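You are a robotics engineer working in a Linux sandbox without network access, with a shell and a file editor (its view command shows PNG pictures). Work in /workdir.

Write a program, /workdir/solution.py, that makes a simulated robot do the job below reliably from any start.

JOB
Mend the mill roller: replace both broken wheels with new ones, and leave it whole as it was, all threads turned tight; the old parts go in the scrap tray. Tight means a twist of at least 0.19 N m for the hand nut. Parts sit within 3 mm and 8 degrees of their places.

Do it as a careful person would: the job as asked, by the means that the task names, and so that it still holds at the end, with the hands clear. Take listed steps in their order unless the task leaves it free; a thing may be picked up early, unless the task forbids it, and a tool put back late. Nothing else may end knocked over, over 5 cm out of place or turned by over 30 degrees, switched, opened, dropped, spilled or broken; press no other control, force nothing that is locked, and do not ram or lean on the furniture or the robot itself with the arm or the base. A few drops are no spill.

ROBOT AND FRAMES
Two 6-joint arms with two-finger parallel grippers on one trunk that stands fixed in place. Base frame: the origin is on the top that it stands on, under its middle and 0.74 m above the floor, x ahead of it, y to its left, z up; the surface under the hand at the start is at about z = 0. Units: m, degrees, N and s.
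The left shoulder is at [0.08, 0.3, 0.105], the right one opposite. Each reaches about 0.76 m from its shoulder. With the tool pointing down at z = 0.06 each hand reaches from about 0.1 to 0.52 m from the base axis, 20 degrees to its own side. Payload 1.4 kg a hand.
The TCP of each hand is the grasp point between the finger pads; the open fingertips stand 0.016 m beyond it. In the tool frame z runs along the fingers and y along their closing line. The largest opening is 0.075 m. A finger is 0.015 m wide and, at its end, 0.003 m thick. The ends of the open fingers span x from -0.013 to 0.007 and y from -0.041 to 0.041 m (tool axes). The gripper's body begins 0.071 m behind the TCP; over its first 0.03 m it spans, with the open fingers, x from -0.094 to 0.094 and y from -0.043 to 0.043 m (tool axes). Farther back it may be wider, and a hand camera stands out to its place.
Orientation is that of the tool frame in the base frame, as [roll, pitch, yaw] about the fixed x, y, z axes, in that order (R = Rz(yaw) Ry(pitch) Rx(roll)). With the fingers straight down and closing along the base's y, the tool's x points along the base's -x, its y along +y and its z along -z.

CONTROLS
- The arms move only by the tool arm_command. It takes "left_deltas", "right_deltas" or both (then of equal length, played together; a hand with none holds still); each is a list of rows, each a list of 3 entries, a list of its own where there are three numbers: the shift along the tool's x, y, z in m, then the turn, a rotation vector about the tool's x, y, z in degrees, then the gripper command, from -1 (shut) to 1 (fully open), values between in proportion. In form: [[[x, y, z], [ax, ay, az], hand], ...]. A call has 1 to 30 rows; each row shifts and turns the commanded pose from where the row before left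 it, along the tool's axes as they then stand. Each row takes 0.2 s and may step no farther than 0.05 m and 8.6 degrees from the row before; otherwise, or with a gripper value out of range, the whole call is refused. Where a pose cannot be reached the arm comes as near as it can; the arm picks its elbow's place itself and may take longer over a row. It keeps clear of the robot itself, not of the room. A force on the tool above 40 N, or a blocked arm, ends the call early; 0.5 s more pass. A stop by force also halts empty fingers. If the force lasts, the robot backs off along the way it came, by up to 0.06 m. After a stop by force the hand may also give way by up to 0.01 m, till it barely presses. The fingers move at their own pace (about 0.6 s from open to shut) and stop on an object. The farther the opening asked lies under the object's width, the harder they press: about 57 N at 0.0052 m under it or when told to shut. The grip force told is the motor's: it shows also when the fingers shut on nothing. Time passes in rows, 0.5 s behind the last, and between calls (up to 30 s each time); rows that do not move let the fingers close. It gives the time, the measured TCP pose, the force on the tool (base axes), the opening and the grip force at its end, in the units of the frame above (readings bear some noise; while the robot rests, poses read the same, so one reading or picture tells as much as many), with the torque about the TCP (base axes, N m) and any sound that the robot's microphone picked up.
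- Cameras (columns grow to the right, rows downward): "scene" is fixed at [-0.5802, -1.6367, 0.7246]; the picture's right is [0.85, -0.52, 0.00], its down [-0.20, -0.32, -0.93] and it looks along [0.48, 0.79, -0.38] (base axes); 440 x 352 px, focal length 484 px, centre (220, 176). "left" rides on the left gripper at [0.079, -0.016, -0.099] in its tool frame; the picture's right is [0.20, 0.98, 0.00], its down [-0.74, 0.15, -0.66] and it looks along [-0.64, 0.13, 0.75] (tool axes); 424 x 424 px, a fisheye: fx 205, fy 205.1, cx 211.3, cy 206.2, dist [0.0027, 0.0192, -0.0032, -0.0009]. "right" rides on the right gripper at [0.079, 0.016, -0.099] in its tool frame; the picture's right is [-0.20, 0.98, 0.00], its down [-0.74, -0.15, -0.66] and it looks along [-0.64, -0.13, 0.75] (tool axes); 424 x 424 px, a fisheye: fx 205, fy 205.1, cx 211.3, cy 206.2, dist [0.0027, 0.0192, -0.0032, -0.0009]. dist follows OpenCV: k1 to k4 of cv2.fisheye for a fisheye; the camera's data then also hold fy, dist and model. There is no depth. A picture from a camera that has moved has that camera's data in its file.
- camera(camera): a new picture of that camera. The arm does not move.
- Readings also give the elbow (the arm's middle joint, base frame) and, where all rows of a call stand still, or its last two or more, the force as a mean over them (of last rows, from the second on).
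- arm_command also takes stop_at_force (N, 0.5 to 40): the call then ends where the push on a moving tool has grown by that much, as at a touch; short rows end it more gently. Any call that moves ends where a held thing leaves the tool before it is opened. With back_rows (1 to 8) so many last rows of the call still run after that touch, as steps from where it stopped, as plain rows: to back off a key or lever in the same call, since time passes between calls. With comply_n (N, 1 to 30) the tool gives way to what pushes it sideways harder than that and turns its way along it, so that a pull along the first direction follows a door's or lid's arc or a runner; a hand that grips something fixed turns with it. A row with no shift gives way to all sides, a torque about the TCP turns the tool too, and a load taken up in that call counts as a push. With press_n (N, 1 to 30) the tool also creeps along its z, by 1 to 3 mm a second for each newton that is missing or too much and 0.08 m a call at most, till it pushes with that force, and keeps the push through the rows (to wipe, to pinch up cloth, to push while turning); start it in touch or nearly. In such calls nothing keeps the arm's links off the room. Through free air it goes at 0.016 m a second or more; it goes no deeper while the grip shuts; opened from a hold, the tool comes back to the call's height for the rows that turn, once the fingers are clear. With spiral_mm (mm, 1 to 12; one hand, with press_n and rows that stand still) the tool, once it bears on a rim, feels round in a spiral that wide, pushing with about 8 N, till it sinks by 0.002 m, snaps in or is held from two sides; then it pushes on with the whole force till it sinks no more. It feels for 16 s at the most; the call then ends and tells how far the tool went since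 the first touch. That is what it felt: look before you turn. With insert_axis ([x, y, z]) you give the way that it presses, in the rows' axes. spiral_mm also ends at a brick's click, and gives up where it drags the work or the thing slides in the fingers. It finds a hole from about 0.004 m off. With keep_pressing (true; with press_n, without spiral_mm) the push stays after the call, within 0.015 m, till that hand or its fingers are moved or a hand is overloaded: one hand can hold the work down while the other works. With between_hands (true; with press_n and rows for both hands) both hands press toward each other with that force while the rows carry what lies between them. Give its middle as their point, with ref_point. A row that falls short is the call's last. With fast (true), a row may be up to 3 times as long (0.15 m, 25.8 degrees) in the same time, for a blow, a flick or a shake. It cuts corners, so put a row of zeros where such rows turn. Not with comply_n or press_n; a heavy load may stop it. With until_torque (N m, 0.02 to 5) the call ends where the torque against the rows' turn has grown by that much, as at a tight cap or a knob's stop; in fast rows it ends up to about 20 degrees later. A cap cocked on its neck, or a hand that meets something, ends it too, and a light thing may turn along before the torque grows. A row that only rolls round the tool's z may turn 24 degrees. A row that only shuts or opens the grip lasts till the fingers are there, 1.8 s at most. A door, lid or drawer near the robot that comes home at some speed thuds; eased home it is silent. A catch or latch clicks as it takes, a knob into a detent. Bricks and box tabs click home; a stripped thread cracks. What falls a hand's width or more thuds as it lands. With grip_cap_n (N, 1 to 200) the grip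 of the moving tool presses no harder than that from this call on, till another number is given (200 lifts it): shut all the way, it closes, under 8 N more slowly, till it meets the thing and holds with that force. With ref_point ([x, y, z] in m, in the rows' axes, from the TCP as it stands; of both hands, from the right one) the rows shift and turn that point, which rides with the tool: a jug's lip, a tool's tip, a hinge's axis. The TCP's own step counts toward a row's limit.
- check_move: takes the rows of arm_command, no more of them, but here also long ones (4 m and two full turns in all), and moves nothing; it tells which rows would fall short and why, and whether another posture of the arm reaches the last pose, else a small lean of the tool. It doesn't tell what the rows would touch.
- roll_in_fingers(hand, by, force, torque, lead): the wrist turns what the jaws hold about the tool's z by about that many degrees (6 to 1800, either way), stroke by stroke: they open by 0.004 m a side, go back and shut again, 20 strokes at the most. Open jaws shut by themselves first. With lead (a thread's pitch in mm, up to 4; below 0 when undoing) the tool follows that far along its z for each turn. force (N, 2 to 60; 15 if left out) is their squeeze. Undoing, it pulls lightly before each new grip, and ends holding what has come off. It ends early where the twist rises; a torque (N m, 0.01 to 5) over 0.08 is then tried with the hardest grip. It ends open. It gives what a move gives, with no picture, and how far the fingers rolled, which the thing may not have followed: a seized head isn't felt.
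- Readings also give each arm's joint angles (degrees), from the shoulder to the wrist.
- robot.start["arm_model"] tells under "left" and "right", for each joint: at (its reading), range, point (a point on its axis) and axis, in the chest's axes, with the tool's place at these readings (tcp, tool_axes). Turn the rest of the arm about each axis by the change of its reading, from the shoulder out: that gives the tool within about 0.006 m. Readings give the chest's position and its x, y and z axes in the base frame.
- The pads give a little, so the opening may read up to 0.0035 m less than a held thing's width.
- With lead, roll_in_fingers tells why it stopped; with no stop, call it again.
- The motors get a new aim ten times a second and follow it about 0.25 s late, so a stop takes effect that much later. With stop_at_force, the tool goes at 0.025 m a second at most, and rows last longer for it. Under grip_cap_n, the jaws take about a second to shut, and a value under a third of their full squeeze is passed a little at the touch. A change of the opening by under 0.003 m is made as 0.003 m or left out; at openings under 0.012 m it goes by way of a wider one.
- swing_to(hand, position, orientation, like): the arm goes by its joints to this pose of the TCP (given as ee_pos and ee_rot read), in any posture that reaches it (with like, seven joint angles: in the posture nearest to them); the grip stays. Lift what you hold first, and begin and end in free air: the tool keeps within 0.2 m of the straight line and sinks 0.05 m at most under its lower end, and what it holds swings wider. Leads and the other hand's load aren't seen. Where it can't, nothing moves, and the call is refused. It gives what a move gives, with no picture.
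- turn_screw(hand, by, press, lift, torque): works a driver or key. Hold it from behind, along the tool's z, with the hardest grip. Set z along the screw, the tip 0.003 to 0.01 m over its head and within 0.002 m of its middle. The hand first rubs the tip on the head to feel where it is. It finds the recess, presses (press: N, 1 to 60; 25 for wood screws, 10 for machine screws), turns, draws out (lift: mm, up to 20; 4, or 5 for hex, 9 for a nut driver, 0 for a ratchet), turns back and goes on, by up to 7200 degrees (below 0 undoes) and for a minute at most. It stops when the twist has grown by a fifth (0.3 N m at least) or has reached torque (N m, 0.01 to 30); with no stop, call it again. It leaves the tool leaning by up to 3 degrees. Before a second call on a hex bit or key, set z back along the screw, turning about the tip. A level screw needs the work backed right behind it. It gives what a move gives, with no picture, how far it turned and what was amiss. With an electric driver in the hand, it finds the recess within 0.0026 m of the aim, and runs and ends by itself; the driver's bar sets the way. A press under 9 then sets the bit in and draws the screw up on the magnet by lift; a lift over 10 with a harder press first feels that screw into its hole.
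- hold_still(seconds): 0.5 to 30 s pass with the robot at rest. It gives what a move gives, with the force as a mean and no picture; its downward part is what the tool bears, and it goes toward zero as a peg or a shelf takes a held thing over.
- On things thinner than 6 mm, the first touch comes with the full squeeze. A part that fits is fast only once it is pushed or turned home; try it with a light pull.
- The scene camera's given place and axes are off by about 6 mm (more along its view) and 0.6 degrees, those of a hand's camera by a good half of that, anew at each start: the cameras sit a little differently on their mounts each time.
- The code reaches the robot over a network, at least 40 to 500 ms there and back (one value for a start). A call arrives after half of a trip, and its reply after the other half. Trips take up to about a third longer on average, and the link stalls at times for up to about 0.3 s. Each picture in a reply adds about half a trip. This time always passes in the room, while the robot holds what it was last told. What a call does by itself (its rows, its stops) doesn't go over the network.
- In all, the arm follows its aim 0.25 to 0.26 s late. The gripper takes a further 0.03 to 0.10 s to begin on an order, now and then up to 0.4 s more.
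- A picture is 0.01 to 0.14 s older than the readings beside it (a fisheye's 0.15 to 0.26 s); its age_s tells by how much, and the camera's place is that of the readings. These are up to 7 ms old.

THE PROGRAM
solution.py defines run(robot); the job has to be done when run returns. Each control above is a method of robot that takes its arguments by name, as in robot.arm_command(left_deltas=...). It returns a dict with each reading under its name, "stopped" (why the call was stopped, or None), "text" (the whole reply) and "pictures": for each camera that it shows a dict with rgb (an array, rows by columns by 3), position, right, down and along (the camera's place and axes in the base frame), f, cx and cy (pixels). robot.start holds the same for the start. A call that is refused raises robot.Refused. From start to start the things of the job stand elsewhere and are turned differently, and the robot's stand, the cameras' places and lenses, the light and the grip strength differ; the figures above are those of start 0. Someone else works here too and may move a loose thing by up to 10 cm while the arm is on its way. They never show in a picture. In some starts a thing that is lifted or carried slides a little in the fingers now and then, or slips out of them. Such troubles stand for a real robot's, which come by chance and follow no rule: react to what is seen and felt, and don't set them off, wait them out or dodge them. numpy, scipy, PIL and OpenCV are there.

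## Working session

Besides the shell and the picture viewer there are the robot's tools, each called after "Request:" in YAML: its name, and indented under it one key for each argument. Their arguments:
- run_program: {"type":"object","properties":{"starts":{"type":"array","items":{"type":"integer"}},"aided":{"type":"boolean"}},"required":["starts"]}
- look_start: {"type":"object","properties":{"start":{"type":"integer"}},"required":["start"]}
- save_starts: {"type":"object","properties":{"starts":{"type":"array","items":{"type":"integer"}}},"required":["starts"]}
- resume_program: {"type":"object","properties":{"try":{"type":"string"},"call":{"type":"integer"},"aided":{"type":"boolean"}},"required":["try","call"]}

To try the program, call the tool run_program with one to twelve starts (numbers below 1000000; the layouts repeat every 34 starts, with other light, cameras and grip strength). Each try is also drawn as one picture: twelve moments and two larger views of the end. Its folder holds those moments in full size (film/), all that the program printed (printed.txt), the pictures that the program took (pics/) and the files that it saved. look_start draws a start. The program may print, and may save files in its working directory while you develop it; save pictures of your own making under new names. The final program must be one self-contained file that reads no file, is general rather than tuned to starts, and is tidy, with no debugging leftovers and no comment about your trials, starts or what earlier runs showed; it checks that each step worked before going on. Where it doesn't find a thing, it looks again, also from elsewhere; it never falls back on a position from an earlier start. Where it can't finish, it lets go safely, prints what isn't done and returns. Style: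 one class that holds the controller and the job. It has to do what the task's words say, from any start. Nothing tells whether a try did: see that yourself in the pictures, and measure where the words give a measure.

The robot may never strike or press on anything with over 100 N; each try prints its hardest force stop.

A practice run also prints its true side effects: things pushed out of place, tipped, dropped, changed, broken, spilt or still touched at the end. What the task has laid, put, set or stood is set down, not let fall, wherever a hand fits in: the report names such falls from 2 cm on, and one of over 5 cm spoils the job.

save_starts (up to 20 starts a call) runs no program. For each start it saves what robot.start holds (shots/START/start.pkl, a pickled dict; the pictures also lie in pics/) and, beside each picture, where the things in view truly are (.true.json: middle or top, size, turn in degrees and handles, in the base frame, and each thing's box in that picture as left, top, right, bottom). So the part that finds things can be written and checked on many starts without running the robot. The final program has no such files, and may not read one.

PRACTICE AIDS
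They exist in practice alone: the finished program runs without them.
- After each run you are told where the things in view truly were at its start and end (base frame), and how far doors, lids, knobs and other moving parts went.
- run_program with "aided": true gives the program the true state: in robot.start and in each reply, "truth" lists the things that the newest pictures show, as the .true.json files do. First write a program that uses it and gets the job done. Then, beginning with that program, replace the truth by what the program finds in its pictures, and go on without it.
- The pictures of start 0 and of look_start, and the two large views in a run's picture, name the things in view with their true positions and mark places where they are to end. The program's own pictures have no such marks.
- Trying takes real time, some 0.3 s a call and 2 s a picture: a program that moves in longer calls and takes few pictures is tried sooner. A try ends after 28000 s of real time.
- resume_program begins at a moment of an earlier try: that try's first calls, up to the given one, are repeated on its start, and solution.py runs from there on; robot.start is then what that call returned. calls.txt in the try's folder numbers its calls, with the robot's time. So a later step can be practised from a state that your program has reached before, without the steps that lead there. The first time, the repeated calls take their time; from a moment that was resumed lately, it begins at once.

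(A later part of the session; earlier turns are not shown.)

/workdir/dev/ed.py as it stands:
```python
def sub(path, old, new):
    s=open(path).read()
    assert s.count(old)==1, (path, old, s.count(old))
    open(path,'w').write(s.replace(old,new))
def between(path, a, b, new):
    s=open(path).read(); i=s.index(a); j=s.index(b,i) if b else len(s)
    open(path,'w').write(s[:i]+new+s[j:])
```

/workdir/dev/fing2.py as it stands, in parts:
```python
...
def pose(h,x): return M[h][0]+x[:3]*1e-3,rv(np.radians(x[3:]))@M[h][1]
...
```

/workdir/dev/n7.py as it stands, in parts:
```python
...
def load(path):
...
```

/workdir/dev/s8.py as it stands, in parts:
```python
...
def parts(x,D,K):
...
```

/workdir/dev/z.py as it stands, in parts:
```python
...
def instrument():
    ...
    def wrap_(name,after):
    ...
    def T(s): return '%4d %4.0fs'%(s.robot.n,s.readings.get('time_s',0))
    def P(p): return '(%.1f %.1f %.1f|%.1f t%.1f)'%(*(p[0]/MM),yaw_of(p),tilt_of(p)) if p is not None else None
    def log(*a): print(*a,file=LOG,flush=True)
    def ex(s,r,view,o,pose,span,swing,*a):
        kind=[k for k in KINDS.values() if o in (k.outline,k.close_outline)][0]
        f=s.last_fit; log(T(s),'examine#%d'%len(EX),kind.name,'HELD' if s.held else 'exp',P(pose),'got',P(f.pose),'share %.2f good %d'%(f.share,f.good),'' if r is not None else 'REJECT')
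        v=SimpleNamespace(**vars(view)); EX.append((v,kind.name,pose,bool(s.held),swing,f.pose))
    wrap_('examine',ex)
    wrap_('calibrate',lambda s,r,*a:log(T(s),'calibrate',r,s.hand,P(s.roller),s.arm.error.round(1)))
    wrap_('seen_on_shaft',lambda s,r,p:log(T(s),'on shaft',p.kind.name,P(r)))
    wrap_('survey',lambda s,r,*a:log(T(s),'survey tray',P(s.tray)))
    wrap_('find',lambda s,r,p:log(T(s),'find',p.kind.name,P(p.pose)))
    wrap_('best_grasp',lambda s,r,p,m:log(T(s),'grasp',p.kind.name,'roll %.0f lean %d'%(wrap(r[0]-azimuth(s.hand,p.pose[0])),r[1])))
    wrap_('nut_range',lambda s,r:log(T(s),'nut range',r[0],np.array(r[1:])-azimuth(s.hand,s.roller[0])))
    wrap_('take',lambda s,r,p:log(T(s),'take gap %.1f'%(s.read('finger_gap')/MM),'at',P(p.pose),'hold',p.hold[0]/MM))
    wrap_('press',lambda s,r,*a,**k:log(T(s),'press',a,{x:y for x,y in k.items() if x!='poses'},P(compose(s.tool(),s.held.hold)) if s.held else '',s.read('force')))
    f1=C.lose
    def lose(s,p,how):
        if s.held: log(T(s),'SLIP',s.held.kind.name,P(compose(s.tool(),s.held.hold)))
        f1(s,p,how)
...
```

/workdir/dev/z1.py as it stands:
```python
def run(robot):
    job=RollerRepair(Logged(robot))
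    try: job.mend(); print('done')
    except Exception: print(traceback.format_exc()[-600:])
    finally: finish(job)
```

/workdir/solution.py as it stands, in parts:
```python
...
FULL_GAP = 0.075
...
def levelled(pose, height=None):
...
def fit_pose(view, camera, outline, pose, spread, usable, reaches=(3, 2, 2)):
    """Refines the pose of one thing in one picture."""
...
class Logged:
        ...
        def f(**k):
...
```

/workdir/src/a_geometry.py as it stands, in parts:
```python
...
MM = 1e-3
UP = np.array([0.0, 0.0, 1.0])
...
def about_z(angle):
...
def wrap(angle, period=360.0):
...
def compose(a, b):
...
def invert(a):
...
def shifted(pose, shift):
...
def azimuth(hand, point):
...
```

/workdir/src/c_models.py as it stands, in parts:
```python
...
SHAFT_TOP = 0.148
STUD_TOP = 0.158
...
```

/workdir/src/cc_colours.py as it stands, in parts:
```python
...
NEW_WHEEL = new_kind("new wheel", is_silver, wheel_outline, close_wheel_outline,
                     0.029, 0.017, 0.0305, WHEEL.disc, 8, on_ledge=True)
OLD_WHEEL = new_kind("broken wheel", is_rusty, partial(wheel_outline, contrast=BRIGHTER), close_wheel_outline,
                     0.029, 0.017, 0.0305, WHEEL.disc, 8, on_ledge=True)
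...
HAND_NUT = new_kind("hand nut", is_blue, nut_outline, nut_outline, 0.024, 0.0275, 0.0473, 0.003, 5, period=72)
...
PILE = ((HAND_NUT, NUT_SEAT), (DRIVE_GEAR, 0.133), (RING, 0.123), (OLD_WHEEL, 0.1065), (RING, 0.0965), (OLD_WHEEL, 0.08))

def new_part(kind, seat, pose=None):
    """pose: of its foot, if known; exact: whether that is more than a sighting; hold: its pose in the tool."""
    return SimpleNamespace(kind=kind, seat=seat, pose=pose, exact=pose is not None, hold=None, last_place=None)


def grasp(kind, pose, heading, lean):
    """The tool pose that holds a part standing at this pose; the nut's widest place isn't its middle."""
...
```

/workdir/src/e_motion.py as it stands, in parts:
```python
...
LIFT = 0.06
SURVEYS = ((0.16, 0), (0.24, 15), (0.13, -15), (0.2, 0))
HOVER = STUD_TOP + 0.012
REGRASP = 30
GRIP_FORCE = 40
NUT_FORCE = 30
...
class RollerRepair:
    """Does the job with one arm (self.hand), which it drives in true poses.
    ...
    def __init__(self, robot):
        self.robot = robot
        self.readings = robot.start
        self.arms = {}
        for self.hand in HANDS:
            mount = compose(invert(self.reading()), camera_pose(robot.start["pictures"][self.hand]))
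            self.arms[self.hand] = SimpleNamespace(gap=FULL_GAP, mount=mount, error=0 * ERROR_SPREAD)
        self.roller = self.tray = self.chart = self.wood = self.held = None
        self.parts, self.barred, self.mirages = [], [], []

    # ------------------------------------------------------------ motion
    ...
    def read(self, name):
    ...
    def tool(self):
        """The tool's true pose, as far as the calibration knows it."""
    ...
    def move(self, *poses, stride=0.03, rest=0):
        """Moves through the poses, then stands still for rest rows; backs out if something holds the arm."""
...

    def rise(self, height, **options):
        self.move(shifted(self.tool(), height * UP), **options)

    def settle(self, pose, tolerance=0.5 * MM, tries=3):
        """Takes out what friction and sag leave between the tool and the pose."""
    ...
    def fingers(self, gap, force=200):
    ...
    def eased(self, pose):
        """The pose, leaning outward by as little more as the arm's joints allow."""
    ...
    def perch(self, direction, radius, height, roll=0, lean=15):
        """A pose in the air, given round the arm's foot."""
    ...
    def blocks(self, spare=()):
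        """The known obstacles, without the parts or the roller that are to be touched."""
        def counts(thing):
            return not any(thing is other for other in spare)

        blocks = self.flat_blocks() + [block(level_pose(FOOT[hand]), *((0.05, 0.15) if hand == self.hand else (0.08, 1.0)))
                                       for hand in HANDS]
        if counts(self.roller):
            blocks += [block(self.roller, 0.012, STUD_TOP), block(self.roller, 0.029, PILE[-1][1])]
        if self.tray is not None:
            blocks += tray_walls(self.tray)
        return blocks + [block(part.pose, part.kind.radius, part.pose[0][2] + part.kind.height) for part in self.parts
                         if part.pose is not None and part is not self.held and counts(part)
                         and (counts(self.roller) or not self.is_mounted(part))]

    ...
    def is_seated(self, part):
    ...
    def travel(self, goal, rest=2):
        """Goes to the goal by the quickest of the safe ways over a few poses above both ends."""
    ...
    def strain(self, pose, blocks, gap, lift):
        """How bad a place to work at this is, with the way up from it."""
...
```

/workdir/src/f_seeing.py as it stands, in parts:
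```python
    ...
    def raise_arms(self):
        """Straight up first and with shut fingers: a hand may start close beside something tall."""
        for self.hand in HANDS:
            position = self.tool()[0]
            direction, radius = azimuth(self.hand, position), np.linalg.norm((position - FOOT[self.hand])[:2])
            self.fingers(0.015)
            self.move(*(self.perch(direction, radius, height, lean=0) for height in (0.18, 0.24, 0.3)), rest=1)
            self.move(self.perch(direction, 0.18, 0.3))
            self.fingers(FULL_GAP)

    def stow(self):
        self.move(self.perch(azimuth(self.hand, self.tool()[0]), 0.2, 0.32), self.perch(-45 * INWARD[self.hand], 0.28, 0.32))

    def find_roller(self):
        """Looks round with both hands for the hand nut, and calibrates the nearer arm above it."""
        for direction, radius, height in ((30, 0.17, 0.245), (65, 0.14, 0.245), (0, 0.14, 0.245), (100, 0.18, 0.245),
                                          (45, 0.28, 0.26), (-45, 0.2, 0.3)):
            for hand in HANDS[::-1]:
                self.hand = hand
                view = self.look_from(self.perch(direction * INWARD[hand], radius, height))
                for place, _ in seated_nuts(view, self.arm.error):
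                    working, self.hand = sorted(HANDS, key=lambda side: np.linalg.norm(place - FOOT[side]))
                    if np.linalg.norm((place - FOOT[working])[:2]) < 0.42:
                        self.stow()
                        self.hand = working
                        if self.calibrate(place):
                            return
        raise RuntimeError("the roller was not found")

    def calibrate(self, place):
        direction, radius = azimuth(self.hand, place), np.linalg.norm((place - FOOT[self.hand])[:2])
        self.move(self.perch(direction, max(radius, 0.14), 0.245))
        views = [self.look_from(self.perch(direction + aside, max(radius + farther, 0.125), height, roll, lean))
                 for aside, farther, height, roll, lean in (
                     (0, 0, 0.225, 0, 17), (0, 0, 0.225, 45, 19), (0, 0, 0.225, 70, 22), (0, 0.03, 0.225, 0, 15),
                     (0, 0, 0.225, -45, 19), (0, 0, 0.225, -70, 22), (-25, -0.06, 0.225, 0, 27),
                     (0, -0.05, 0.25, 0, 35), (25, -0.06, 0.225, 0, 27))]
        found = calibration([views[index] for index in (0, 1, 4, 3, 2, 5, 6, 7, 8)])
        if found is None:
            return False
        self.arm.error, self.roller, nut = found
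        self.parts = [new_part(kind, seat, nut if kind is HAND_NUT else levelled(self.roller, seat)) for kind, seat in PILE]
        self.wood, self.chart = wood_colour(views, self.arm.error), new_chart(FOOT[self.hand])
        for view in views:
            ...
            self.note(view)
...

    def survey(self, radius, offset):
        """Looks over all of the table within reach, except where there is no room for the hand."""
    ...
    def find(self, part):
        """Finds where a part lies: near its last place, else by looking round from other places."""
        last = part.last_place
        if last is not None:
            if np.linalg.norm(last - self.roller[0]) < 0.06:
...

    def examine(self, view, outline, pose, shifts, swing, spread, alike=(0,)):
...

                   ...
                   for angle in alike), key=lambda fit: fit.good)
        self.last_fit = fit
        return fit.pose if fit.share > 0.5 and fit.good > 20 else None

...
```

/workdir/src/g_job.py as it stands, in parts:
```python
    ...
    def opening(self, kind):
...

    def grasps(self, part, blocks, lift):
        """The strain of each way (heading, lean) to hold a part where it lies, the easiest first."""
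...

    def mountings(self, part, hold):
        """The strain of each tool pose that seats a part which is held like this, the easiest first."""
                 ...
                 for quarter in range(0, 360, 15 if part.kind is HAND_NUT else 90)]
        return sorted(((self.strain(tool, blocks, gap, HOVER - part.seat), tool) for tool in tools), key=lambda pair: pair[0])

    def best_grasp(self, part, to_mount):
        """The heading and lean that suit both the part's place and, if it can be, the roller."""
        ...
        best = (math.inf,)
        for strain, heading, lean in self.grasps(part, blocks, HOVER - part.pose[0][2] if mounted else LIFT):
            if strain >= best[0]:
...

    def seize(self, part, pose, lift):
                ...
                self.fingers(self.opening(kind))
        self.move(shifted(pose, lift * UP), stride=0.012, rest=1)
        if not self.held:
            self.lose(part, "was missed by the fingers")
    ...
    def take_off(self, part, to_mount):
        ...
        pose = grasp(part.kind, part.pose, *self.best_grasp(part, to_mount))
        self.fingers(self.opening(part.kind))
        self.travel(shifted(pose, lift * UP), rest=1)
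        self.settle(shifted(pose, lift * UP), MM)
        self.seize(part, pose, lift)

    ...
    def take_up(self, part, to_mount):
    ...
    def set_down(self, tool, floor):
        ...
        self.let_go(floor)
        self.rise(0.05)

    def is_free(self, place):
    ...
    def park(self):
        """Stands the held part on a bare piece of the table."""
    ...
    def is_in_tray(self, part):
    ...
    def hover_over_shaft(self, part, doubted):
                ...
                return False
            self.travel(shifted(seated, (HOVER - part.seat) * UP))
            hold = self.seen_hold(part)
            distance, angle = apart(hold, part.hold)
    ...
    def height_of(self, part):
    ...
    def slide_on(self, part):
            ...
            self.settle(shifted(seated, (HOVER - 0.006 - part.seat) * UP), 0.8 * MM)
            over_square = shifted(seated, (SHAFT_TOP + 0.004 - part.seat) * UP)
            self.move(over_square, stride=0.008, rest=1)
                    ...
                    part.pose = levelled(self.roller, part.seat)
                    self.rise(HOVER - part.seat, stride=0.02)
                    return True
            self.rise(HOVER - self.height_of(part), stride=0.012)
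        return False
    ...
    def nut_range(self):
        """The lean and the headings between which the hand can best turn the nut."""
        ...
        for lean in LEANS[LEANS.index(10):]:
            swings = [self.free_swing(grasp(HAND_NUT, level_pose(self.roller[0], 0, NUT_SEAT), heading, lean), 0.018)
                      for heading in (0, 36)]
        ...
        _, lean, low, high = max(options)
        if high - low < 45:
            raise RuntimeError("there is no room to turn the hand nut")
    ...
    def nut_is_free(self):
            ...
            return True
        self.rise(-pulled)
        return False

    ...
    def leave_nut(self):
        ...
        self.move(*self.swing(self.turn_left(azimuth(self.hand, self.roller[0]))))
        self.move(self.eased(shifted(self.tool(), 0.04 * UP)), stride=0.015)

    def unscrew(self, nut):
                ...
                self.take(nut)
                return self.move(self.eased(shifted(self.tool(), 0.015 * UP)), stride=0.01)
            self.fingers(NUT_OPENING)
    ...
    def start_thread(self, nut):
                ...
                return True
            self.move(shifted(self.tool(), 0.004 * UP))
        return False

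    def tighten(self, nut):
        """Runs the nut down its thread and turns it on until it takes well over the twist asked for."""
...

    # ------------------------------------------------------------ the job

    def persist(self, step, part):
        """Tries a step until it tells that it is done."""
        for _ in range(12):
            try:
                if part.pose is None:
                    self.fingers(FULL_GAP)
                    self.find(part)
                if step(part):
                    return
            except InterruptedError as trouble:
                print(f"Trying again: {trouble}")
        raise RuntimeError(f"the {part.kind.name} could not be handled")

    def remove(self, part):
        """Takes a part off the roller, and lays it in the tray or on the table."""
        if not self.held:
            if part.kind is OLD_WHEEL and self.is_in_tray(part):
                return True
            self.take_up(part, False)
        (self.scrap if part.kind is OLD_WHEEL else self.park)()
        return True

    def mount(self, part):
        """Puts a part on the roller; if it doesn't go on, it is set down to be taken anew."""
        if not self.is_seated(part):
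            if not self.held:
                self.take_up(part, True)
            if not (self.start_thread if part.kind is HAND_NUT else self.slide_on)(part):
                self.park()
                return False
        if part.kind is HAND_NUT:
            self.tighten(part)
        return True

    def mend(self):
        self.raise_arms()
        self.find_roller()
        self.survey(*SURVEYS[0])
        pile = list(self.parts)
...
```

```bash
cd /workdir && cat > /tmp/e1.py <<'EOF'
exec(open('/workdir/dev/ed.py').read())
E='/workdir/src/e_motion.py'; G='/workdir/src/g_job.py'
sub(E,'''    def rise(self, height, **options):
        self.move(shifted(self.tool(), height * UP), **options)
''','''    def rise(self, pose, height, **options):
        """Goes straight up from a pose; on the last stretch the hand leans outward if its joints need that."""
        upright = [shifted(pose, (height - HOVER + ENTRY) * UP)] if height > HOVER - ENTRY else []
        self.move(*upright, self.eased(shifted(pose, height * UP)), **options)
''')
sub(E,'HOVER = STUD_TOP + 0.012\n','HOVER = STUD_TOP + 0.012\nENTRY = SHAFT_TOP + 0.004\n')
sub(G,'''        return sorted(((self.strain(tool, blocks, gap, HOVER - part.seat), tool) for tool in tools), key=lambda pair: pair[0])
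''','''        lift = self.shaft_lift(part.seat)
        return sorted(((self.strain(tool, blocks, gap, lift), tool) for tool in tools), key=lambda pair: pair[0])
''')
sub(G,'''    def grasps(self, part, blocks, lift):''','''    def shaft_lift(self, height):
        """How far a part has to stay level on its way from this height off the shaft."""
        return max(ENTRY - height, 0.02)

    def grasps(self, part, blocks, lift):''')
sub(G,'HOVER - part.pose[0][2] if mounted else LIFT','self.shaft_lift(part.pose[0][2]) if mounted else LIFT')
sub(G,'        self.move(shifted(pose, lift * UP), stride=0.012, rest=1)\n','        self.rise(pose, lift, stride=0.012, rest=1)\n')
sub(G,'''        self.fingers(self.opening(part.kind))
        self.travel(shifted(pose, lift * UP), rest=1)
        self.settle(shifted(pose, lift * UP), MM)
''','''        above = self.eased(shifted(pose, lift * UP))
        self.fingers(self.opening(part.kind))
        self.travel(above, rest=1)
        self.settle(above, MM)
''')
sub(G,'        self.rise(0.05)\n','        self.rise(self.tool(), 0.05)\n')
sub(G,'            self.travel(shifted(seated, (HOVER - part.seat) * UP))\n','            self.travel(self.eased(shifted(seated, (HOVER - part.seat) * UP)))\n')
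sub(G,'over_square = shifted(seated, (SHAFT_TOP + 0.004 - part.seat) * UP)','over_square = shifted(seated, (ENTRY - part.seat) * UP)')
sub(G,'self.rise(HOVER - part.seat, stride=0.02)','self.rise(self.tool(), HOVER - part.seat, stride=0.02)')
sub(G,'self.rise(HOVER - self.height_of(part), stride=0.012)','self.rise(self.tool(), HOVER - self.height_of(part), stride=0.012)')
sub(G,'        self.rise(-pulled)\n','        self.move(shifted(self.tool(), -pulled * UP))\n')
sub(G,'        self.move(self.eased(shifted(self.tool(), 0.04 * UP)), stride=0.015)\n','        self.rise(self.tool(), 0.04, stride=0.015)\n')
sub(G,'return self.move(self.eased(shifted(self.tool(), 0.015 * UP)), stride=0.01)','return self.rise(self.tool(), 0.015, stride=0.01)')
sub(G,'            self.move(shifted(self.tool(), 0.004 * UP))\n','            self.rise(self.tool(), 0.004)\n')
sub(G,'heading, lean), 0.018)','heading, lean), 0.015)')
sub(G,'if high - low < 45:','if high - low < 37:')
sub(E,'(0.05, 0.15) if hand == self.hand','(0.05, 0.145) if hand == self.hand')
EOF
python3 /tmp/e1.py && grep -n "rise(" src/*.py | cut -c1-150 && cat > dev/n7b.py <<'EOF'
exec(open('/workdir/dev/n7.py').read().split("\nif __name__")[0])
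for dr in (0,-0.006,0.006):
  job=load('/workdir/runs/024_start41/ck_remove0_42.pkz')
  az=azimuth(job.hand,job.roller[0])
  sh=about_z(az)@[dr,0,0]
  job.roller=shifted(job.roller,sh)
  for p in job.parts[:6]: p.pose=shifted(p.pose,sh)
  r=job.nut_range(); print(dr,r[0],np.array(r[1:])-az)
  for p in job.parts[1:]:
    try:
        h,l=job.best_grasp(p,p.kind is NEW_WHEEL); g=grasp(p.kind,p.pose,h,l)
        print('  ',p.kind.name,'%.0f'%wrap(h-azimuth(job.hand,p.pose[0])),l,'%.1f'%job.mountings(p,compose(invert(g),p.pose))[0][0])
    except Exception as e: print(p.kind.name,e)
EOF
python3 dev/n7b.py
```

```text
src/e_motion.py:99:    def rise(self, pose, height, **options):
src/g_job.py:61:        self.rise(pose, lift, stride=0.012, rest=1)
src/g_job.py:124:        self.rise(self.tool(), 0.05)
src/g_job.py:216:                    self.rise(self.tool(), HOVER - part.seat, stride=0.02)
src/g_job.py:218:            self.rise(self.tool(), HOVER - self.height_of(part), stride=0.012)
src/g_job.py:315:        self.rise(self.tool(), 0.04, stride=0.015)
src/g_job.py:327:                return self.rise(self.tool(), 0.015, stride=0.01)
src/g_job.py:350:            self.rise(self.tool(), 0.004)
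0 25 [-27.5  22.5]
   gear -11 20 0.6
   spacer -11 20 0.8
   broken wheel -17 20 1.2
   spacer -23 15 2.3
   broken wheel -29 15 4.1
   new wheel -42 20 5.9
   new wheel -41 20 2.5
-0.006 25 [-22.5  15. ]
   gear -11 20 1.0
   spacer -11 20 1.3
   broken wheel -17 20 1.8
   spacer -23 15 3.0
   broken wheel -29 20 5.6
   new wheel -42 20 6.8
   new wheel -47 20 1.8
0.006 20 [-27.5  22.5]
   gear -11 20 0.3
   spacer -11 20 0.4
   broken wheel -17 20 0.8
   spacer -17 15 1.6
   broken wheel -29 15 3.3
   new wheel 42 25 4.5
   new wheel -41 20 1.6
```

```bash
cd /workdir && cat > /tmp/e2.py <<'EOF'
exec(open('/workdir/dev/ed.py').read())
E='/workdir/src/e_motion.py'; G='/workdir/src/g_job.py'; F='/workdir/src/f_seeing.py'; C='/workdir/src/cc_colours.py'
between(G,'    # ------------------------------------------------------------ the job\n',None,'''    # ------------------------------------------------------------ the job

    def take_stock(self):
        """Looks over the table for the new wheels, the tray and whatever stands in the way."""
        self.survey(*SURVEYS[0])
        for part in self.parts:
            self.find(part)
        return True

    def remove(self, part):
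        """Takes a part off the roller, and lays it in the tray or on the table."""
        if not self.held:
            self.find(part)
            if part.kind is OLD_WHEEL and self.is_in_tray(part):
                return True
            self.take_up(part, False)
        (self.scrap if part.kind is OLD_WHEEL else self.park)()
        return True

    def mount(self, part):
        """Puts a part on the roller; if it doesn't go on, it is set down to be taken anew."""
        self.find(part)
        if not self.is_seated(part):
            if not self.held:
                self.take_up(part, True)
            if not (self.start_thread if part.kind is HAND_NUT else self.slide_on)(part):
                self.park()
                return False
        if part.kind is HAND_NUT:
            self.tighten(part)
        return True

    def withdraw(self):
        """Sets down what is still held, and takes the hand up and away from the work."""
        if self.held:
            self.park()
        self.fingers(FULL_GAP)
        if self.roller is not None:
            self.travel(self.perch(azimuth(self.hand, self.roller[0]), 0.18, 0.28))
        return True

    def persist(self, step):
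        """Tries a step until it tells that it is done; False if it can't be done."""
        for _ in range(12):
            try:
                if step():
                    return True
            except (InterruptedError, self.robot.Refused) as trouble:
                print(f"Trying again: {trouble}")
            except RuntimeError as trouble:
                print(f"Giving up: {trouble}")
                break
        return False

    def mend(self):
        pile, new_wheels = self.parts[:len(PILE)], self.parts[len(PILE):]
        rebuilt = sorted([part for part in pile if part.kind is not OLD_WHEEL] + new_wheels, key=lambda part: part.seat)
        tasks = [("raise the arms", self.raise_arms), ("find the roller", self.find_roller),
                 ("find the new wheels", self.take_stock),
                 *((f"take off the {part.kind.name}", partial(self.remove, part)) for part in pile),
                 *((f"put on the {part.kind.name}", partial(self.mount, part)) for part in rebuilt)]
        while tasks and self.persist(tasks[0][1]):
            del tasks[0]
        left = [name for name, _ in tasks] + ([] if self.persist(self.withdraw) else ["take the hand clear"])
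        print(f"Not done: {', '.join(left)}." if left else "The roller is mended.")


def run(robot):
    RollerRepair(robot).mend()
''')
sub(E,'''        self.parts, self.barred, self.mirages = [], [], []
''','''        self.parts = [new_part(kind, seat) for kind, seat in PILE]
        self.parts += [new_part(NEW_WHEEL, seat) for kind, seat in reversed(PILE) if kind is OLD_WHEEL]
        self.barred, self.mirages = [], []
''')
sub(F,'''        self.parts = [new_part(kind, seat, nut if kind is HAND_NUT else levelled(self.roller, seat)) for kind, seat in PILE]
''','''        for part in self.parts[:len(PILE)]:
            part.pose = nut if part.kind is HAND_NUT else levelled(self.roller, part.seat)
''')
sub(C,'def new_part(kind, seat, pose=None):','def new_part(kind, seat):')
sub(C,'pose=pose, exact=pose is not None,','pose=None, exact=True,')
sub(F,'''            self.fingers(FULL_GAP)

    def stow''','''            self.fingers(FULL_GAP)
        return True

    def stow''')
sub(F,'''                        if self.calibrate(place):
                            return
''','''                        if self.calibrate(place):
                            return True
''')
sub(F,'''        """Finds where a part lies: near its last place, else by looking round from other places."""
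        last = part.last_place
''','''        """Finds where a part lies, unless that is known: near its last place, else by looking round."""
        if part.pose is not None:
            return
        self.fingers(FULL_GAP)
        last = part.last_place
''')
sub(F,'        self.last_fit = fit\n','')
Z='/workdir/dev/z.py'
sub(Z,"f=s.last_fit;","f=max(FITS[-len(a[1]) if len(a)>1 else -1:],key=lambda f:f.good); del FITS[:];")
sub(Z,"EX=[];","FITS=[]\n_fp=fit_pose\ndef fit_pose(*a,**k):\n    FITS.append(_fp(*a,**k)); return FITS[-1]\nEX=[];")
sub(Z,"wrap_('find',lambda s,r,p:log(T(s),'find',p.kind.name,P(p.pose)))","""f2=C.find
    def find(s,p):
        was=p.pose; f2(s,p)
        if was is None: log(T(s),'find',p.kind.name,P(p.pose))
    C.find=find""")
sub('/workdir/dev/z1.py',"job.mend(); print('done')","job.mend()")
EOF
python3 /tmp/e2.py && ./mk.sh dev/z.py dev/z1.py && grep -n "new_part" dev/*.py | cut -c1-80 | head; python3 -m pyflakes solution.py 2>&1 | head
```

```text
dev/off.py:16:    job.parts=[new_part(NEW_WHEEL,s,level_pose(p,y)) for (p,y),s i
python3.13: No module named pyflakes
```

Request:
run_program:
  starts: [109,44,66,39,48,51,60,61,43,46,58,42]

```text
start 109: the program ran to its end; ended at 1908 s after 1146 calls; force stops 0; side effects: none; picture: runs/026_start109/film.png
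truly, at the start (base frame, m): crusher wheel middle [0.125, -0.2, 0.034], turned -90.0 degrees; crusher wheel middle [0.125, -0.2, 0.061], turned -90.0 degrees; crusher wheel middle [0.174, 0.209, 0.009], turned -49.0 degrees; spacer middle [0.125, -0.2, 0.101], turned -90.0 degrees; spacer middle [0.125, -0.2, 0.128], turned -90.0 degrees; drive gear middle [0.125, -0.2, 0.141], turned -90.0 degrees; hand nut middle [0.123, -0.2, 0.163], turned -90.0 degrees; broken wheel middle [0.125, -0.2, 0.088], turned -90.0 degrees; broken wheel middle [0.125, -0.2, 0.115], turned -90.0 degrees; scrap top [0.09, -0.5, 0.004], turned -90.0 degrees; apple mill hopper middle [0.398, 0.24, 0.072], turned -82.0 degrees; leaflet middle [0.334, -0.543, 0.133], turned -76.0 degrees; scrap tray middle [0.09, -0.5, 0.015], turned -90.0 degrees
truly, at the end (base frame, m): crusher wheel middle [0.125, -0.2, 0.034], turned -90.0 degrees; crusher wheel middle [0.125, -0.2, 0.061], turned -90.0 degrees; spacer middle [0.125, -0.2, 0.075], turned -90.0 degrees; crusher wheel middle [0.125, -0.2, 0.088], turned 0.0 degrees; spacer middle [0.125, -0.2, 0.101], turned -90.0 degrees; crusher wheel middle [0.125, -0.2, 0.115], turned 0.0 degrees; spacer middle [0.125, -0.2, 0.128], turned -90.0 degrees; drive gear middle [0.125, -0.2, 0.141], turned -89.0 degrees; hand nut middle [0.123, -0.2, 0.163], turned -93.0 degrees; broken wheel middle [0.093, -0.465, 0.013], turned -156.0 degrees; broken wheel middle [0.092, -0.537, 0.013], turned 160.0 degrees; scrap top [0.09, -0.5, 0.004], turned -90.0 degrees; apple mill hopper middle [0.389, 0.279, 0.072], turned -68.0 degrees
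Trying again: the hand nut slipped out of the fingers
Trying again: the hand nut slipped out of the fingers
Trying again: the arm does not get to a pose
Trying again: the arm does not get to a pose
The roller is mended.

start 44: the program ran to its end; ended at 938 s after 475 calls; force stops 0; side effects: none; picture: runs/026_start44/film.png
truly, at the start (base frame, m): crusher wheel middle [0.225, -0.15, 0.034], turned -90.0 degrees; crusher wheel middle [0.225, -0.15, 0.061], turned -90.0 degrees; crusher wheel middle [0.118, -0.034, 0.009], turned 76.0 degrees; crusher wheel middle [0.199, 0.207, 0.009], turned -132.0 degrees; drive gear middle [0.225, -0.15, 0.141], turned -90.0 degrees; hand nut middle [0.223, -0.15, 0.163], turned -90.0 degrees; broken wheel middle [0.225, -0.15, 0.088], turned -90.0 degrees; broken wheel middle [0.225, -0.15, 0.115], turned -90.0 degrees; scrap top [0.19, -0.45, 0.004], turned -90.0 degrees; leaflet middle [0.488, -0.463, 0.133], turned -94.0 degrees; apple mill hopper middle [0.5, 0.29, 0.072], turned -82.0 degrees; scrap tray middle [0.19, -0.45, 0.015], turned -90.0 degrees
truly, at the end (base frame, m): crusher wheel middle [0.225, -0.15, 0.034], turned -90.0 degrees; crusher wheel middle [0.225, -0.15, 0.061], turned -90.0 degrees; crusher wheel middle [0.225, -0.15, 0.115], turned -91.0 degrees; crusher wheel middle [0.225, -0.15, 0.088], turned -180.0 degrees; drive gear middle [0.225, -0.15, 0.141], turned -89.0 degrees; hand nut middle [0.225, -0.152, 0.163], turned 6.0 degrees; broken wheel middle [0.196, -0.416, 0.013], turned 131.0 degrees; broken wheel middle [0.195, -0.483, 0.013], turned 163.0 degrees; scrap top [0.19, -0.45, 0.004], turned -90.0 degrees; scrap tray middle [0.19, -0.45,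 0.015], turned -90.0 degrees; apple mill hopper middle [0.5, 0.29, 0.072], turned -82.0 degrees; leaflet middle [0.488, -0.463, 0.133], turned -94.0 degrees
Trying again: the new wheel is not where it was
The roller is mended.

start 66: the program ran to its end; ended at 958 s after 552 calls; force stops 0; side effects: none; picture: runs/026_start66/film.png
truly, at the start (base frame, m): crusher wheel middle [0.225, -0.2, 0.034], turned -90.0 degrees; crusher wheel middle [0.225, -0.2, 0.061], turned -90.0 degrees; spacer middle [0.225, -0.2, 0.075], turned -90.0 degrees; crusher wheel middle [0.147, 0.189, 0.009], turned -65.0 degrees; spacer middle [0.225, -0.2, 0.101], turned -90.0 degrees; crusher wheel middle [0.02, -0.107, 0.009], turned 125.0 degrees; spacer middle [0.225, -0.2, 0.128], turned -90.0 degrees; drive gear middle [0.225, -0.2, 0.141], turned -90.0 degrees; hand nut middle [0.223, -0.2, 0.163], turned -90.0 degrees; broken wheel middle [0.225, -0.2, 0.088], turned -90.0 degrees; broken wheel middle [0.225, -0.2, 0.115], turned -90.0 degrees; scrap top [0.19, -0.5, 0.004], turned -90.0 degrees; leaflet middle [0.478, -0.354, 0.133], turned -103.0 degrees; apple mill hopper middle [0.5, 0.24, 0.072], turned -82.0 degrees; scrap tray middle [0.19, -0.5, 0.015], turned -90.0 degrees
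truly, at the end (base frame, m): crusher wheel middle [0.225, -0.2, 0.034], turned -90.0 degrees; crusher wheel middle [0.225, -0.2, 0.061], turned -90.0 degrees; spacer middle [0.225, -0.2, 0.075], turned -90.0 degrees; crusher wheel middle [0.225, -0.2, 0.088], turned -90.0 degrees; spacer middle [0.225, -0.2, 0.101], turned -91.0 degrees; crusher wheel middle [0.225, -0.2, 0.115], turned 0.0 degrees; spacer middle [0.225, -0.2, 0.128], turned -91.0 degrees; drive gear middle [0.225, -0.2, 0.141], turned -89.0 degrees; hand nut middle [0.224, -0.202, 0.163], turned -31.0 degrees; broken wheel middle [0.196, -0.466, 0.013], turned 157.0 degrees; broken wheel middle [0.195, -0.535, 0.013], turned 160.0 degrees; scrap top [0.19, -0.5, 0.004], turned -90.0 degrees; leaflet middle [0.478, -0.354, 0.133], turned -103.0 degrees; scrap tray middle [0.19, -0.5, 0.015], turned -90.0 degrees; apple mill hopper middle [0.5, 0.24, 0.072], turned -82.0 degrees
The roller is mended.

start 39: the program ran to its end; ended at 915 s after 487 calls; force stops 0; side effects: none; picture: runs/026_start39/film.png
truly, at the start (base frame, m): crusher wheel middle [0.225, -0.15, 0.034], turned -90.0 degrees; crusher wheel middle [0.225, -0.15, 0.061], turned -90.0 degrees; crusher wheel middle [0.314, -0.021, 0.009], turned 30.0 degrees; crusher wheel middle [0.323, 0.073, 0.009], turned 162.0 degrees; scrap top [0.19, -0.45, 0.004], turned -90.0 degrees; leaflet middle [0.514, -0.365, 0.133], turned -90.0 degrees; apple mill hopper middle [0.5, 0.29, 0.072], turned -82.0 degrees; scrap tray middle [0.19, -0.45, 0.015], turned -90.0 degrees
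truly, at the end (base frame, m): crusher wheel middle [0.225, -0.15, 0.034], turned -90.0 degrees; crusher wheel middle [0.225, -0.15, 0.061], turned -90.0 degrees; crusher wheel middle [0.225, -0.15, 0.115], turned 90.0 degrees; crusher wheel middle [0.225, -0.15, 0.088], turned -179.0 degrees; drive gear middle [0.225, -0.15, 0.141], turned -89.0 degrees; hand nut middle [0.223, -0.15, 0.163], turned -78.0 degrees; scrap tray middle [0.19, -0.45, 0.015], turned -90.0 degrees; apple mill hopper middle [0.5, 0.29, 0.072], turned -82.0 degrees; leaflet middle [0.514, -0.365, 0.133], turned -90.0 degrees
The roller is mended.

start 48: the program ran to its end; ended at 1069 s after 549 calls; force stops 0; side effects: none; picture: runs/026_start48/film.png
truly, at the start (base frame, m): crusher wheel middle [0.194, 0.159, 0.034], turned 45.0 degrees; spacer middle [0.194, 0.159, 0.048], turned 45.0 degrees; crusher wheel middle [0.194, 0.159, 0.061], turned 45.0 degrees; spacer middle [0.194, 0.159, 0.075], turned 45.0 degrees; crusher wheel middle [0.185, 0.003, 0.009], turned 86.0 degrees; spacer middle [0.194, 0.159, 0.101], turned 45.0 degrees; crusher wheel middle [0.101, 0.057, 0.009], turned 89.0 degrees; spacer middle [0.194, 0.159, 0.128], turned 45.0 degrees; drive gear middle [0.194, 0.159, 0.141], turned 45.0 degrees; hand nut middle [0.196, 0.158, 0.163], turned 45.0 degrees; broken wheel middle [0.194, 0.159, 0.088], turned 45.0 degrees; broken wheel middle [0.194, 0.159, 0.115], turned 45.0 degrees; scrap top [0.431, 0.346, 0.004], turned 45.0 degrees; scrap tray middle [0.431, 0.346, 0.015], turned 45.0 degrees; leaflet middle [0.29, 0.573, 0.133], turned 33.0 degrees
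truly, at the end (base frame, m): crusher wheel middle [0.195, 0.159, 0.034], turned 45.0 degrees; crusher wheel middle [0.195, 0.159, 0.061], turned 45.0 degrees; crusher wheel middle [0.195, 0.159, 0.088], turned 135.0 degrees; crusher wheel middle [0.195, 0.159, 0.115], turned 135.0 degrees; drive gear middle [0.195, 0.159, 0.141], turned 46.0 degrees; hand nut middle [0.196, 0.16, 0.163], turned 111.0 degrees; broken wheel middle [0.412, 0.322, 0.013], turned 109.0 degrees; broken wheel middle [0.463, 0.37, 0.013], turned 115.0 degrees; scrap tray middle [0.431, 0.346, 0.015], turned 45.0 degrees
The roller is mended.

start 51: the program ran to its end; ended at 1060 s after 575 calls; force stops 0; side effects: none; picture: runs/026_start51/film.png
truly, at the start (base frame, m): crusher wheel middle [0.194, 0.159, 0.034], turned 45.0 degrees; crusher wheel middle [0.194, 0.159, 0.061], turned 45.0 degrees; crusher wheel middle [0.169, -0.071, 0.009], turned -46.0 degrees; crusher wheel middle [0.277, 0.035, 0.009], turned 134.0 degrees; drive gear middle [0.194, 0.159, 0.141], turned 45.0 degrees; hand nut middle [0.196, 0.158, 0.163], turned 45.0 degrees; broken wheel middle [0.194, 0.159, 0.088], turned 45.0 degrees; broken wheel middle [0.194, 0.159, 0.115], turned 45.0 degrees; scrap top [0.431, 0.346, 0.004], turned 45.0 degrees; scrap tray middle [0.431, 0.346, 0.015], turned 45.0 degrees; leaflet middle [0.247, 0.558, 0.133], turned 29.0 degrees
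truly, at the end (base frame, m): crusher wheel middle [0.195, 0.159, 0.034], turned 45.0 degrees; crusher wheel middle [0.195, 0.159, 0.061], turned 45.0 degrees; crusher wheel middle [0.194, 0.159, 0.115], turned -45.0 degrees; crusher wheel middle [0.194, 0.159, 0.088], turned 136.0 degrees; drive gear middle [0.195, 0.159, 0.141], turned 46.0 degrees; hand nut middle [0.196, 0.159, 0.163], turned 101.0 degrees; broken wheel middle [0.411, 0.322, 0.013], turned 109.0 degrees; broken wheel middle [0.461, 0.373, 0.013], turned 116.0 degrees; scrap top [0.431, 0.346, 0.004], turned 45.0 degrees; scrap tray middle [0.431, 0.346, 0.015], turned 45.0 degrees; leaflet middle [0.247, 0.558, 0.133], turned 29.0 degrees
Trying again: the new wheel can't be reached
Trying again: the new wheel can't be reached
The roller is mended.

start 60: the program ran to its end; ended at 968 s after 550 calls; force stops 0; side effects: none; picture: runs/026_start60/film.png
truly, at the start (base frame, m): crusher wheel middle [0.225, -0.2, 0.034], turned -90.0 degrees; crusher wheel middle [0.225, -0.2, 0.061], turned -90.0 degrees; crusher wheel middle [0.152, 0.166, 0.009], turned 4.0 degrees; crusher wheel middle [0.111, -0.145, 0.009], turned 100.0 degrees; drive gear middle [0.225, -0.2, 0.141], turned -90.0 degrees; hand nut middle [0.223, -0.2, 0.163], turned -90.0 degrees; broken wheel middle [0.225, -0.2, 0.088], turned -90.0 degrees; broken wheel middle [0.225, -0.2, 0.115], turned -90.0 degrees; leaflet middle [0.49, -0.318, 0.133], turned -92.0 degrees; apple mill hopper middle [0.5, 0.24, 0.072], turned -82.0 degrees; scrap tray middle [0.19, -0.5, 0.015], turned -90.0 degrees
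truly, at the end (base frame, m): crusher wheel middle [0.225, -0.2, 0.034], turned -90.0 degrees; crusher wheel middle [0.225, -0.2, 0.061], turned -90.0 degrees; crusher wheel middle [0.225, -0.2, 0.088], turned -90.0 degrees; crusher wheel middle [0.225, -0.2, 0.115], turned 0.0 degrees; drive gear middle [0.225, -0.2, 0.141], turned -90.0 degrees; hand nut middle [0.224, -0.202, 0.163], turned -29.0 degrees; leaflet middle [0.49, -0.318, 0.133], turned -92.0 degrees; scrap tray middle [0.19, -0.5, 0.015], turned -90.0 degrees
The roller is mended.

start 61: the program ran to its end; ended at 1065 s after 552 calls; force stops 0; side effects: none; picture: runs/026_start61/film.png
truly, at the start (base frame, m): crusher wheel middle [0.225, -0.15, 0.034], turned -90.0 degrees; spacer middle [0.225, -0.15, 0.048], turned -90.0 degrees; crusher wheel middle [0.225, -0.15, 0.061], turned -90.0 degrees; spacer middle [0.225, -0.15, 0.075], turned -90.0 degrees; crusher wheel middle [0.013, -0.12, 0.009], turned 15.0 degrees; spacer middle [0.225, -0.15, 0.101], turned -90.0 degrees; crusher wheel middle [0.347, 0.052, 0.009], turned -173.0 degrees; spacer middle [0.225, -0.15, 0.128], turned -90.0 degrees; drive gear middle [0.225, -0.15, 0.141], turned -90.0 degrees; hand nut middle [0.223, -0.15, 0.163], turned -90.0 degrees; broken wheel middle [0.225, -0.15, 0.088], turned -90.0 degrees; broken wheel middle [0.225, -0.15, 0.115], turned -90.0 degrees; scrap top [0.19, -0.45, 0.004], turned -90.0 degrees; apple mill hopper middle [0.5, 0.29, 0.072], turned -82.0 degrees; leaflet middle [0.506, -0.4, 0.133], turned -85.0 degrees; scrap tray middle [0.19, -0.45, 0.015], turned -90.0 degrees
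truly, at the end (base frame, m): crusher wheel middle [0.225, -0.15, 0.034], turned -90.0 degrees; spacer middle [0.225, -0.15, 0.048], turned -90.0 degrees; crusher wheel middle [0.225, -0.15, 0.061], turned -90.0 degrees; spacer middle [0.225, -0.15, 0.075], turned -90.0 degrees; crusher wheel middle [0.225, -0.15, 0.115], turned -90.0 degrees; spacer middle [0.225, -0.15, 0.101], turned -89.0 degrees; crusher wheel middle [0.225, -0.15, 0.088], turned 180.0 degrees; spacer middle [0.225, -0.15, 0.128], turned -91.0 degrees; drive gear middle [0.225, -0.15, 0.141], turned -89.0 degrees; hand nut middle [0.223, -0.15, 0.163], turned -80.0 degrees; scrap top [0.19, -0.45, 0.004], turned -90.0 degrees; scrap tray middle [0.19, -0.45, 0.015], turned -90.0 degrees; apple mill hopper middle [0.5, 0.29, 0.072], turned -82.0 degrees; leaflet middle [0.506, -0.4, 0.133], turned -85.0 degrees
The roller is mended.

start 43: the program ran to its end; ended at 1001 s after 563 calls; force stops 0; side effects: none; picture: runs/026_start43/film.png
truly, at the start (base frame, m): crusher wheel middle [0.225, -0.2, 0.034], turned -90.0 degrees; crusher wheel middle [0.225, -0.2, 0.061], turned -90.0 degrees; crusher wheel middle [0.184, 0.027, 0.009], turned 29.0 degrees; broken wheel middle [0.225, -0.2, 0.088], turned -90.0 degrees; apple mill hopper middle [0.5, 0.24, 0.072], turned -82.0 degrees; leaflet middle [0.49, -0.498, 0.133], turned -91.0 degrees; scrap tray middle [0.19, -0.5, 0.015], turned -90.0 degrees
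truly, at the end (base frame, m): crusher wheel middle [0.225, -0.2, 0.034], turned -90.0 degrees; crusher wheel middle [0.225, -0.2, 0.061], turned -90.0 degrees; crusher wheel middle [0.225, -0.2, 0.115], turned 0.0 degrees; crusher wheel middle [0.225, -0.2, 0.088], turned -1.0 degrees; drive gear middle [0.225, -0.2, 0.141], turned -89.0 degrees; hand nut middle [0.225, -0.202, 0.163], turned 7.0 degrees; scrap tray middle [0.19, -0.5, 0.015], turned -90.0 degrees; leaflet middle [0.49, -0.498, 0.133], turned -91.0 degrees; apple mill hopper middle [0.5, 0.24, 0.072], turned -82.0 degrees
The roller is mended.

start 46: the program ran to its end; ended at 985 s after 535 calls; force stops 6, the hardest at 58 N; side effects: none; picture: runs/026_start46/film.png
truly, at the start (base frame, m): crusher wheel middle [0.225, -0.15, 0.034], turned -90.0 degrees; crusher wheel middle [0.225, -0.15, 0.061], turned -90.0 degrees; crusher wheel middle [0.407, 0.015, 0.009], turned 116.0 degrees; crusher wheel middle [0.263, 0.073, 0.009], turned 9.0 degrees; drive gear middle [0.225, -0.15, 0.141], turned -90.0 degrees; hand nut middle [0.223, -0.15, 0.163], turned -90.0 degrees; broken wheel middle [0.225, -0.15, 0.088], turned -90.0 degrees; broken wheel middle [0.225, -0.15, 0.115], turned -90.0 degrees; scrap top [0.19, -0.45, 0.004], turned -90.0 degrees; leaflet middle [0.5, -0.28, 0.133], turned -93.0 degrees; apple mill hopper middle [0.5, 0.29, 0.072], turned -82.0 degrees; scrap tray middle [0.19, -0.45, 0.015], turned -90.0 degrees
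truly, at the end (base frame, m): crusher wheel middle [0.225, -0.15, 0.034], turned -90.0 degrees; crusher wheel middle [0.225, -0.15, 0.061], turned -90.0 degrees; crusher wheel middle [0.225, -0.15, 0.115], turned -180.0 degrees; crusher wheel middle [0.225, -0.15, 0.088], turned 0.0 degrees; drive gear middle [0.225, -0.15, 0.141], turned -89.0 degrees; hand nut middle [0.11, -0.095, 0.014], turned 81.0 degrees; broken wheel middle [0.196, -0.485, 0.013], turned 162.0 degrees; scrap top [0.19, -0.45, 0.004], turned -90.0 degrees; leaflet middle [0.5, -0.28, 0.133], turned -93.0 degrees; scrap tray middle [0.19, -0.45, 0.015], turned -90.0 degrees; apple mill hopper middle [0.5, 0.29, 0.072], turned -82.0 degrees
Trying again: the hand nut slipped out of the fingers
Trying again: stopped in row 4 (right hand): the force on the tool passed its limit at 49 N (the readings are from after the stop); the commanded pose is now the measured one
Trying again: stopped in row 2 (right hand): the force on the tool passed its limit at 56 N (the readings are from after the stop); the commanded pose is now the measured one
Trying again: stopped in row 2 (right hand): the force on the tool passed its limit at 58 N (the readings are from after the stop); the commanded pose is now the measured one
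Trying again: stopped in row 4 (right hand): the force on the tool passed its limit at 48 N (the readings are from after the stop); the commanded pose is now the measured one
Trying again: the hand nut is not where it was
Trying again: stopped in row 2 (right hand): the force on the tool passed its limit at 57 N (the readings are from after the stop); the commanded pose is now the measured one
Trying again: the hand nut is not where it was
Trying again: the hand nut is not where it was
Trying again: the hand nut is not where it was
Trying again: stopped in row 2 (right hand): the force on the tool passed its limit at 45 N (the readings are from after the stop); the commanded pose is now the measured one
Trying again: the hand nut is not where it was
Not done: put on the hand nut.

start 58: the program ran to its end; ended at 1066 s after 591 calls; force stops 0; side effects: none; picture: runs/026_start58/film.png
truly, at the start (base frame, m): crusher wheel middle [0.225, -0.15, 0.034], turned -90.0 degrees; spacer middle [0.225, -0.15, 0.048], turned -90.0 degrees; crusher wheel middle [0.225, -0.15, 0.061], turned -90.0 degrees; spacer middle [0.225, -0.15, 0.075], turned -90.0 degrees; crusher wheel middle [0.075, -0.166, 0.009], turned -52.0 degrees; spacer middle [0.225, -0.15, 0.101], turned -90.0 degrees; crusher wheel middle [0.242, 0.063, 0.009], turned -17.0 degrees; spacer middle [0.225, -0.15, 0.128], turned -90.0 degrees; drive gear middle [0.225, -0.15, 0.141], turned -90.0 degrees; hand nut middle [0.223, -0.15, 0.163], turned -90.0 degrees; broken wheel middle [0.225, -0.15, 0.088], turned -90.0 degrees; broken wheel middle [0.225, -0.15, 0.115], turned -90.0 degrees; scrap top [0.19, -0.45, 0.004], turned -90.0 degrees; leaflet middle [0.421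, -0.439, 0.133], turned -100.0 degrees; apple mill hopper middle [0.5, 0.29, 0.072], turned -82.0 degrees; scrap tray middle [0.19, -0.45, 0.015], turned -90.0 degrees
truly, at the end (base frame, m): crusher wheel middle [0.225, -0.15, 0.034], turned -90.0 degrees; spacer middle [0.225, -0.15, 0.048], turned -90.0 degrees; crusher wheel middle [0.225, -0.15, 0.061], turned -90.0 degrees; spacer middle [0.225, -0.15, 0.075], turned -90.0 degrees; crusher wheel middle [0.225, -0.15, 0.115], turned -90.0 degrees; spacer middle [0.225, -0.15, 0.101], turned -91.0 degrees; crusher wheel middle [0.225, -0.15, 0.088], turned 0.0 degrees; spacer middle [0.225, -0.15, 0.128], turned -90.0 degrees; drive gear middle [0.225, -0.15, 0.141], turned -89.0 degrees; hand nut middle [0.224, -0.148, 0.163], turned -152.0 degrees; broken wheel middle [0.192, -0.485, 0.013], turned 144.0 degrees; broken wheel middle [0.194, -0.414, 0.013], turned 158.0 degrees; scrap tray middle [0.19, -0.45, 0.015], turned -90.0 degrees; leaflet middle [0.421, -0.439, 0.133], turned -100.0 degrees; apple mill hopper middle [0.5, 0.29, 0.072], turned -82.0 degrees
The roller is mended.

start 42: the program ran to its end; ended at 1077 s after 662 calls; force stops 0; side effects: none; picture: runs/026_start42/film.png
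truly, at the start (base frame, m): crusher wheel middle [0.225, -0.2, 0.034], turned -90.0 degrees; crusher wheel middle [0.225, -0.2, 0.061], turned -90.0 degrees; crusher wheel middle [0.227, -0.082, 0.009], turned -102.0 degrees; crusher wheel middle [0.368, -0.108, 0.009], turned -62.0 degrees; drive gear middle [0.225, -0.2, 0.141], turned -90.0 degrees; hand nut middle [0.223, -0.2, 0.163], turned -90.0 degrees; broken wheel middle [0.225, -0.2, 0.088], turned -90.0 degrees; broken wheel middle [0.225, -0.2, 0.115], turned -90.0 degrees; scrap top [0.19, -0.5, 0.004], turned -90.0 degrees; apple mill hopper middle [0.5, 0.24, 0.072], turned -82.0 degrees; leaflet middle [0.479, -0.425, 0.133], turned -107.0 degrees; scrap tray middle [0.19, -0.5, 0.015], turned -90.0 degrees
truly, at the end (base frame, m): crusher wheel middle [0.225, -0.2, 0.034], turned -90.0 degrees; crusher wheel middle [0.225, -0.2, 0.061], turned -90.0 degrees; crusher wheel middle [0.225, -0.2, 0.115], turned -90.0 degrees; crusher wheel middle [0.225, -0.2, 0.088], turned -91.0 degrees; drive gear middle [0.225, -0.2, 0.141], turned -89.0 degrees; hand nut middle [0.223, -0.2, 0.163], turned -83.0 degrees; broken wheel middle [0.195, -0.466, 0.013], turned 175.0 degrees; broken wheel middle [0.194, -0.538, 0.013], turned 166.0 degrees; scrap top [0.19, -0.5, 0.004], turned -90.0 degrees; leaflet middle [0.479, -0.425, 0.133], turned -107.0 degrees; scrap tray middle [0.19, -0.5, 0.015], turned -90.0 degrees; apple mill hopper middle [0.5, 0.24, 0.072], turned -82.0 degrees
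The roller is mended.
```

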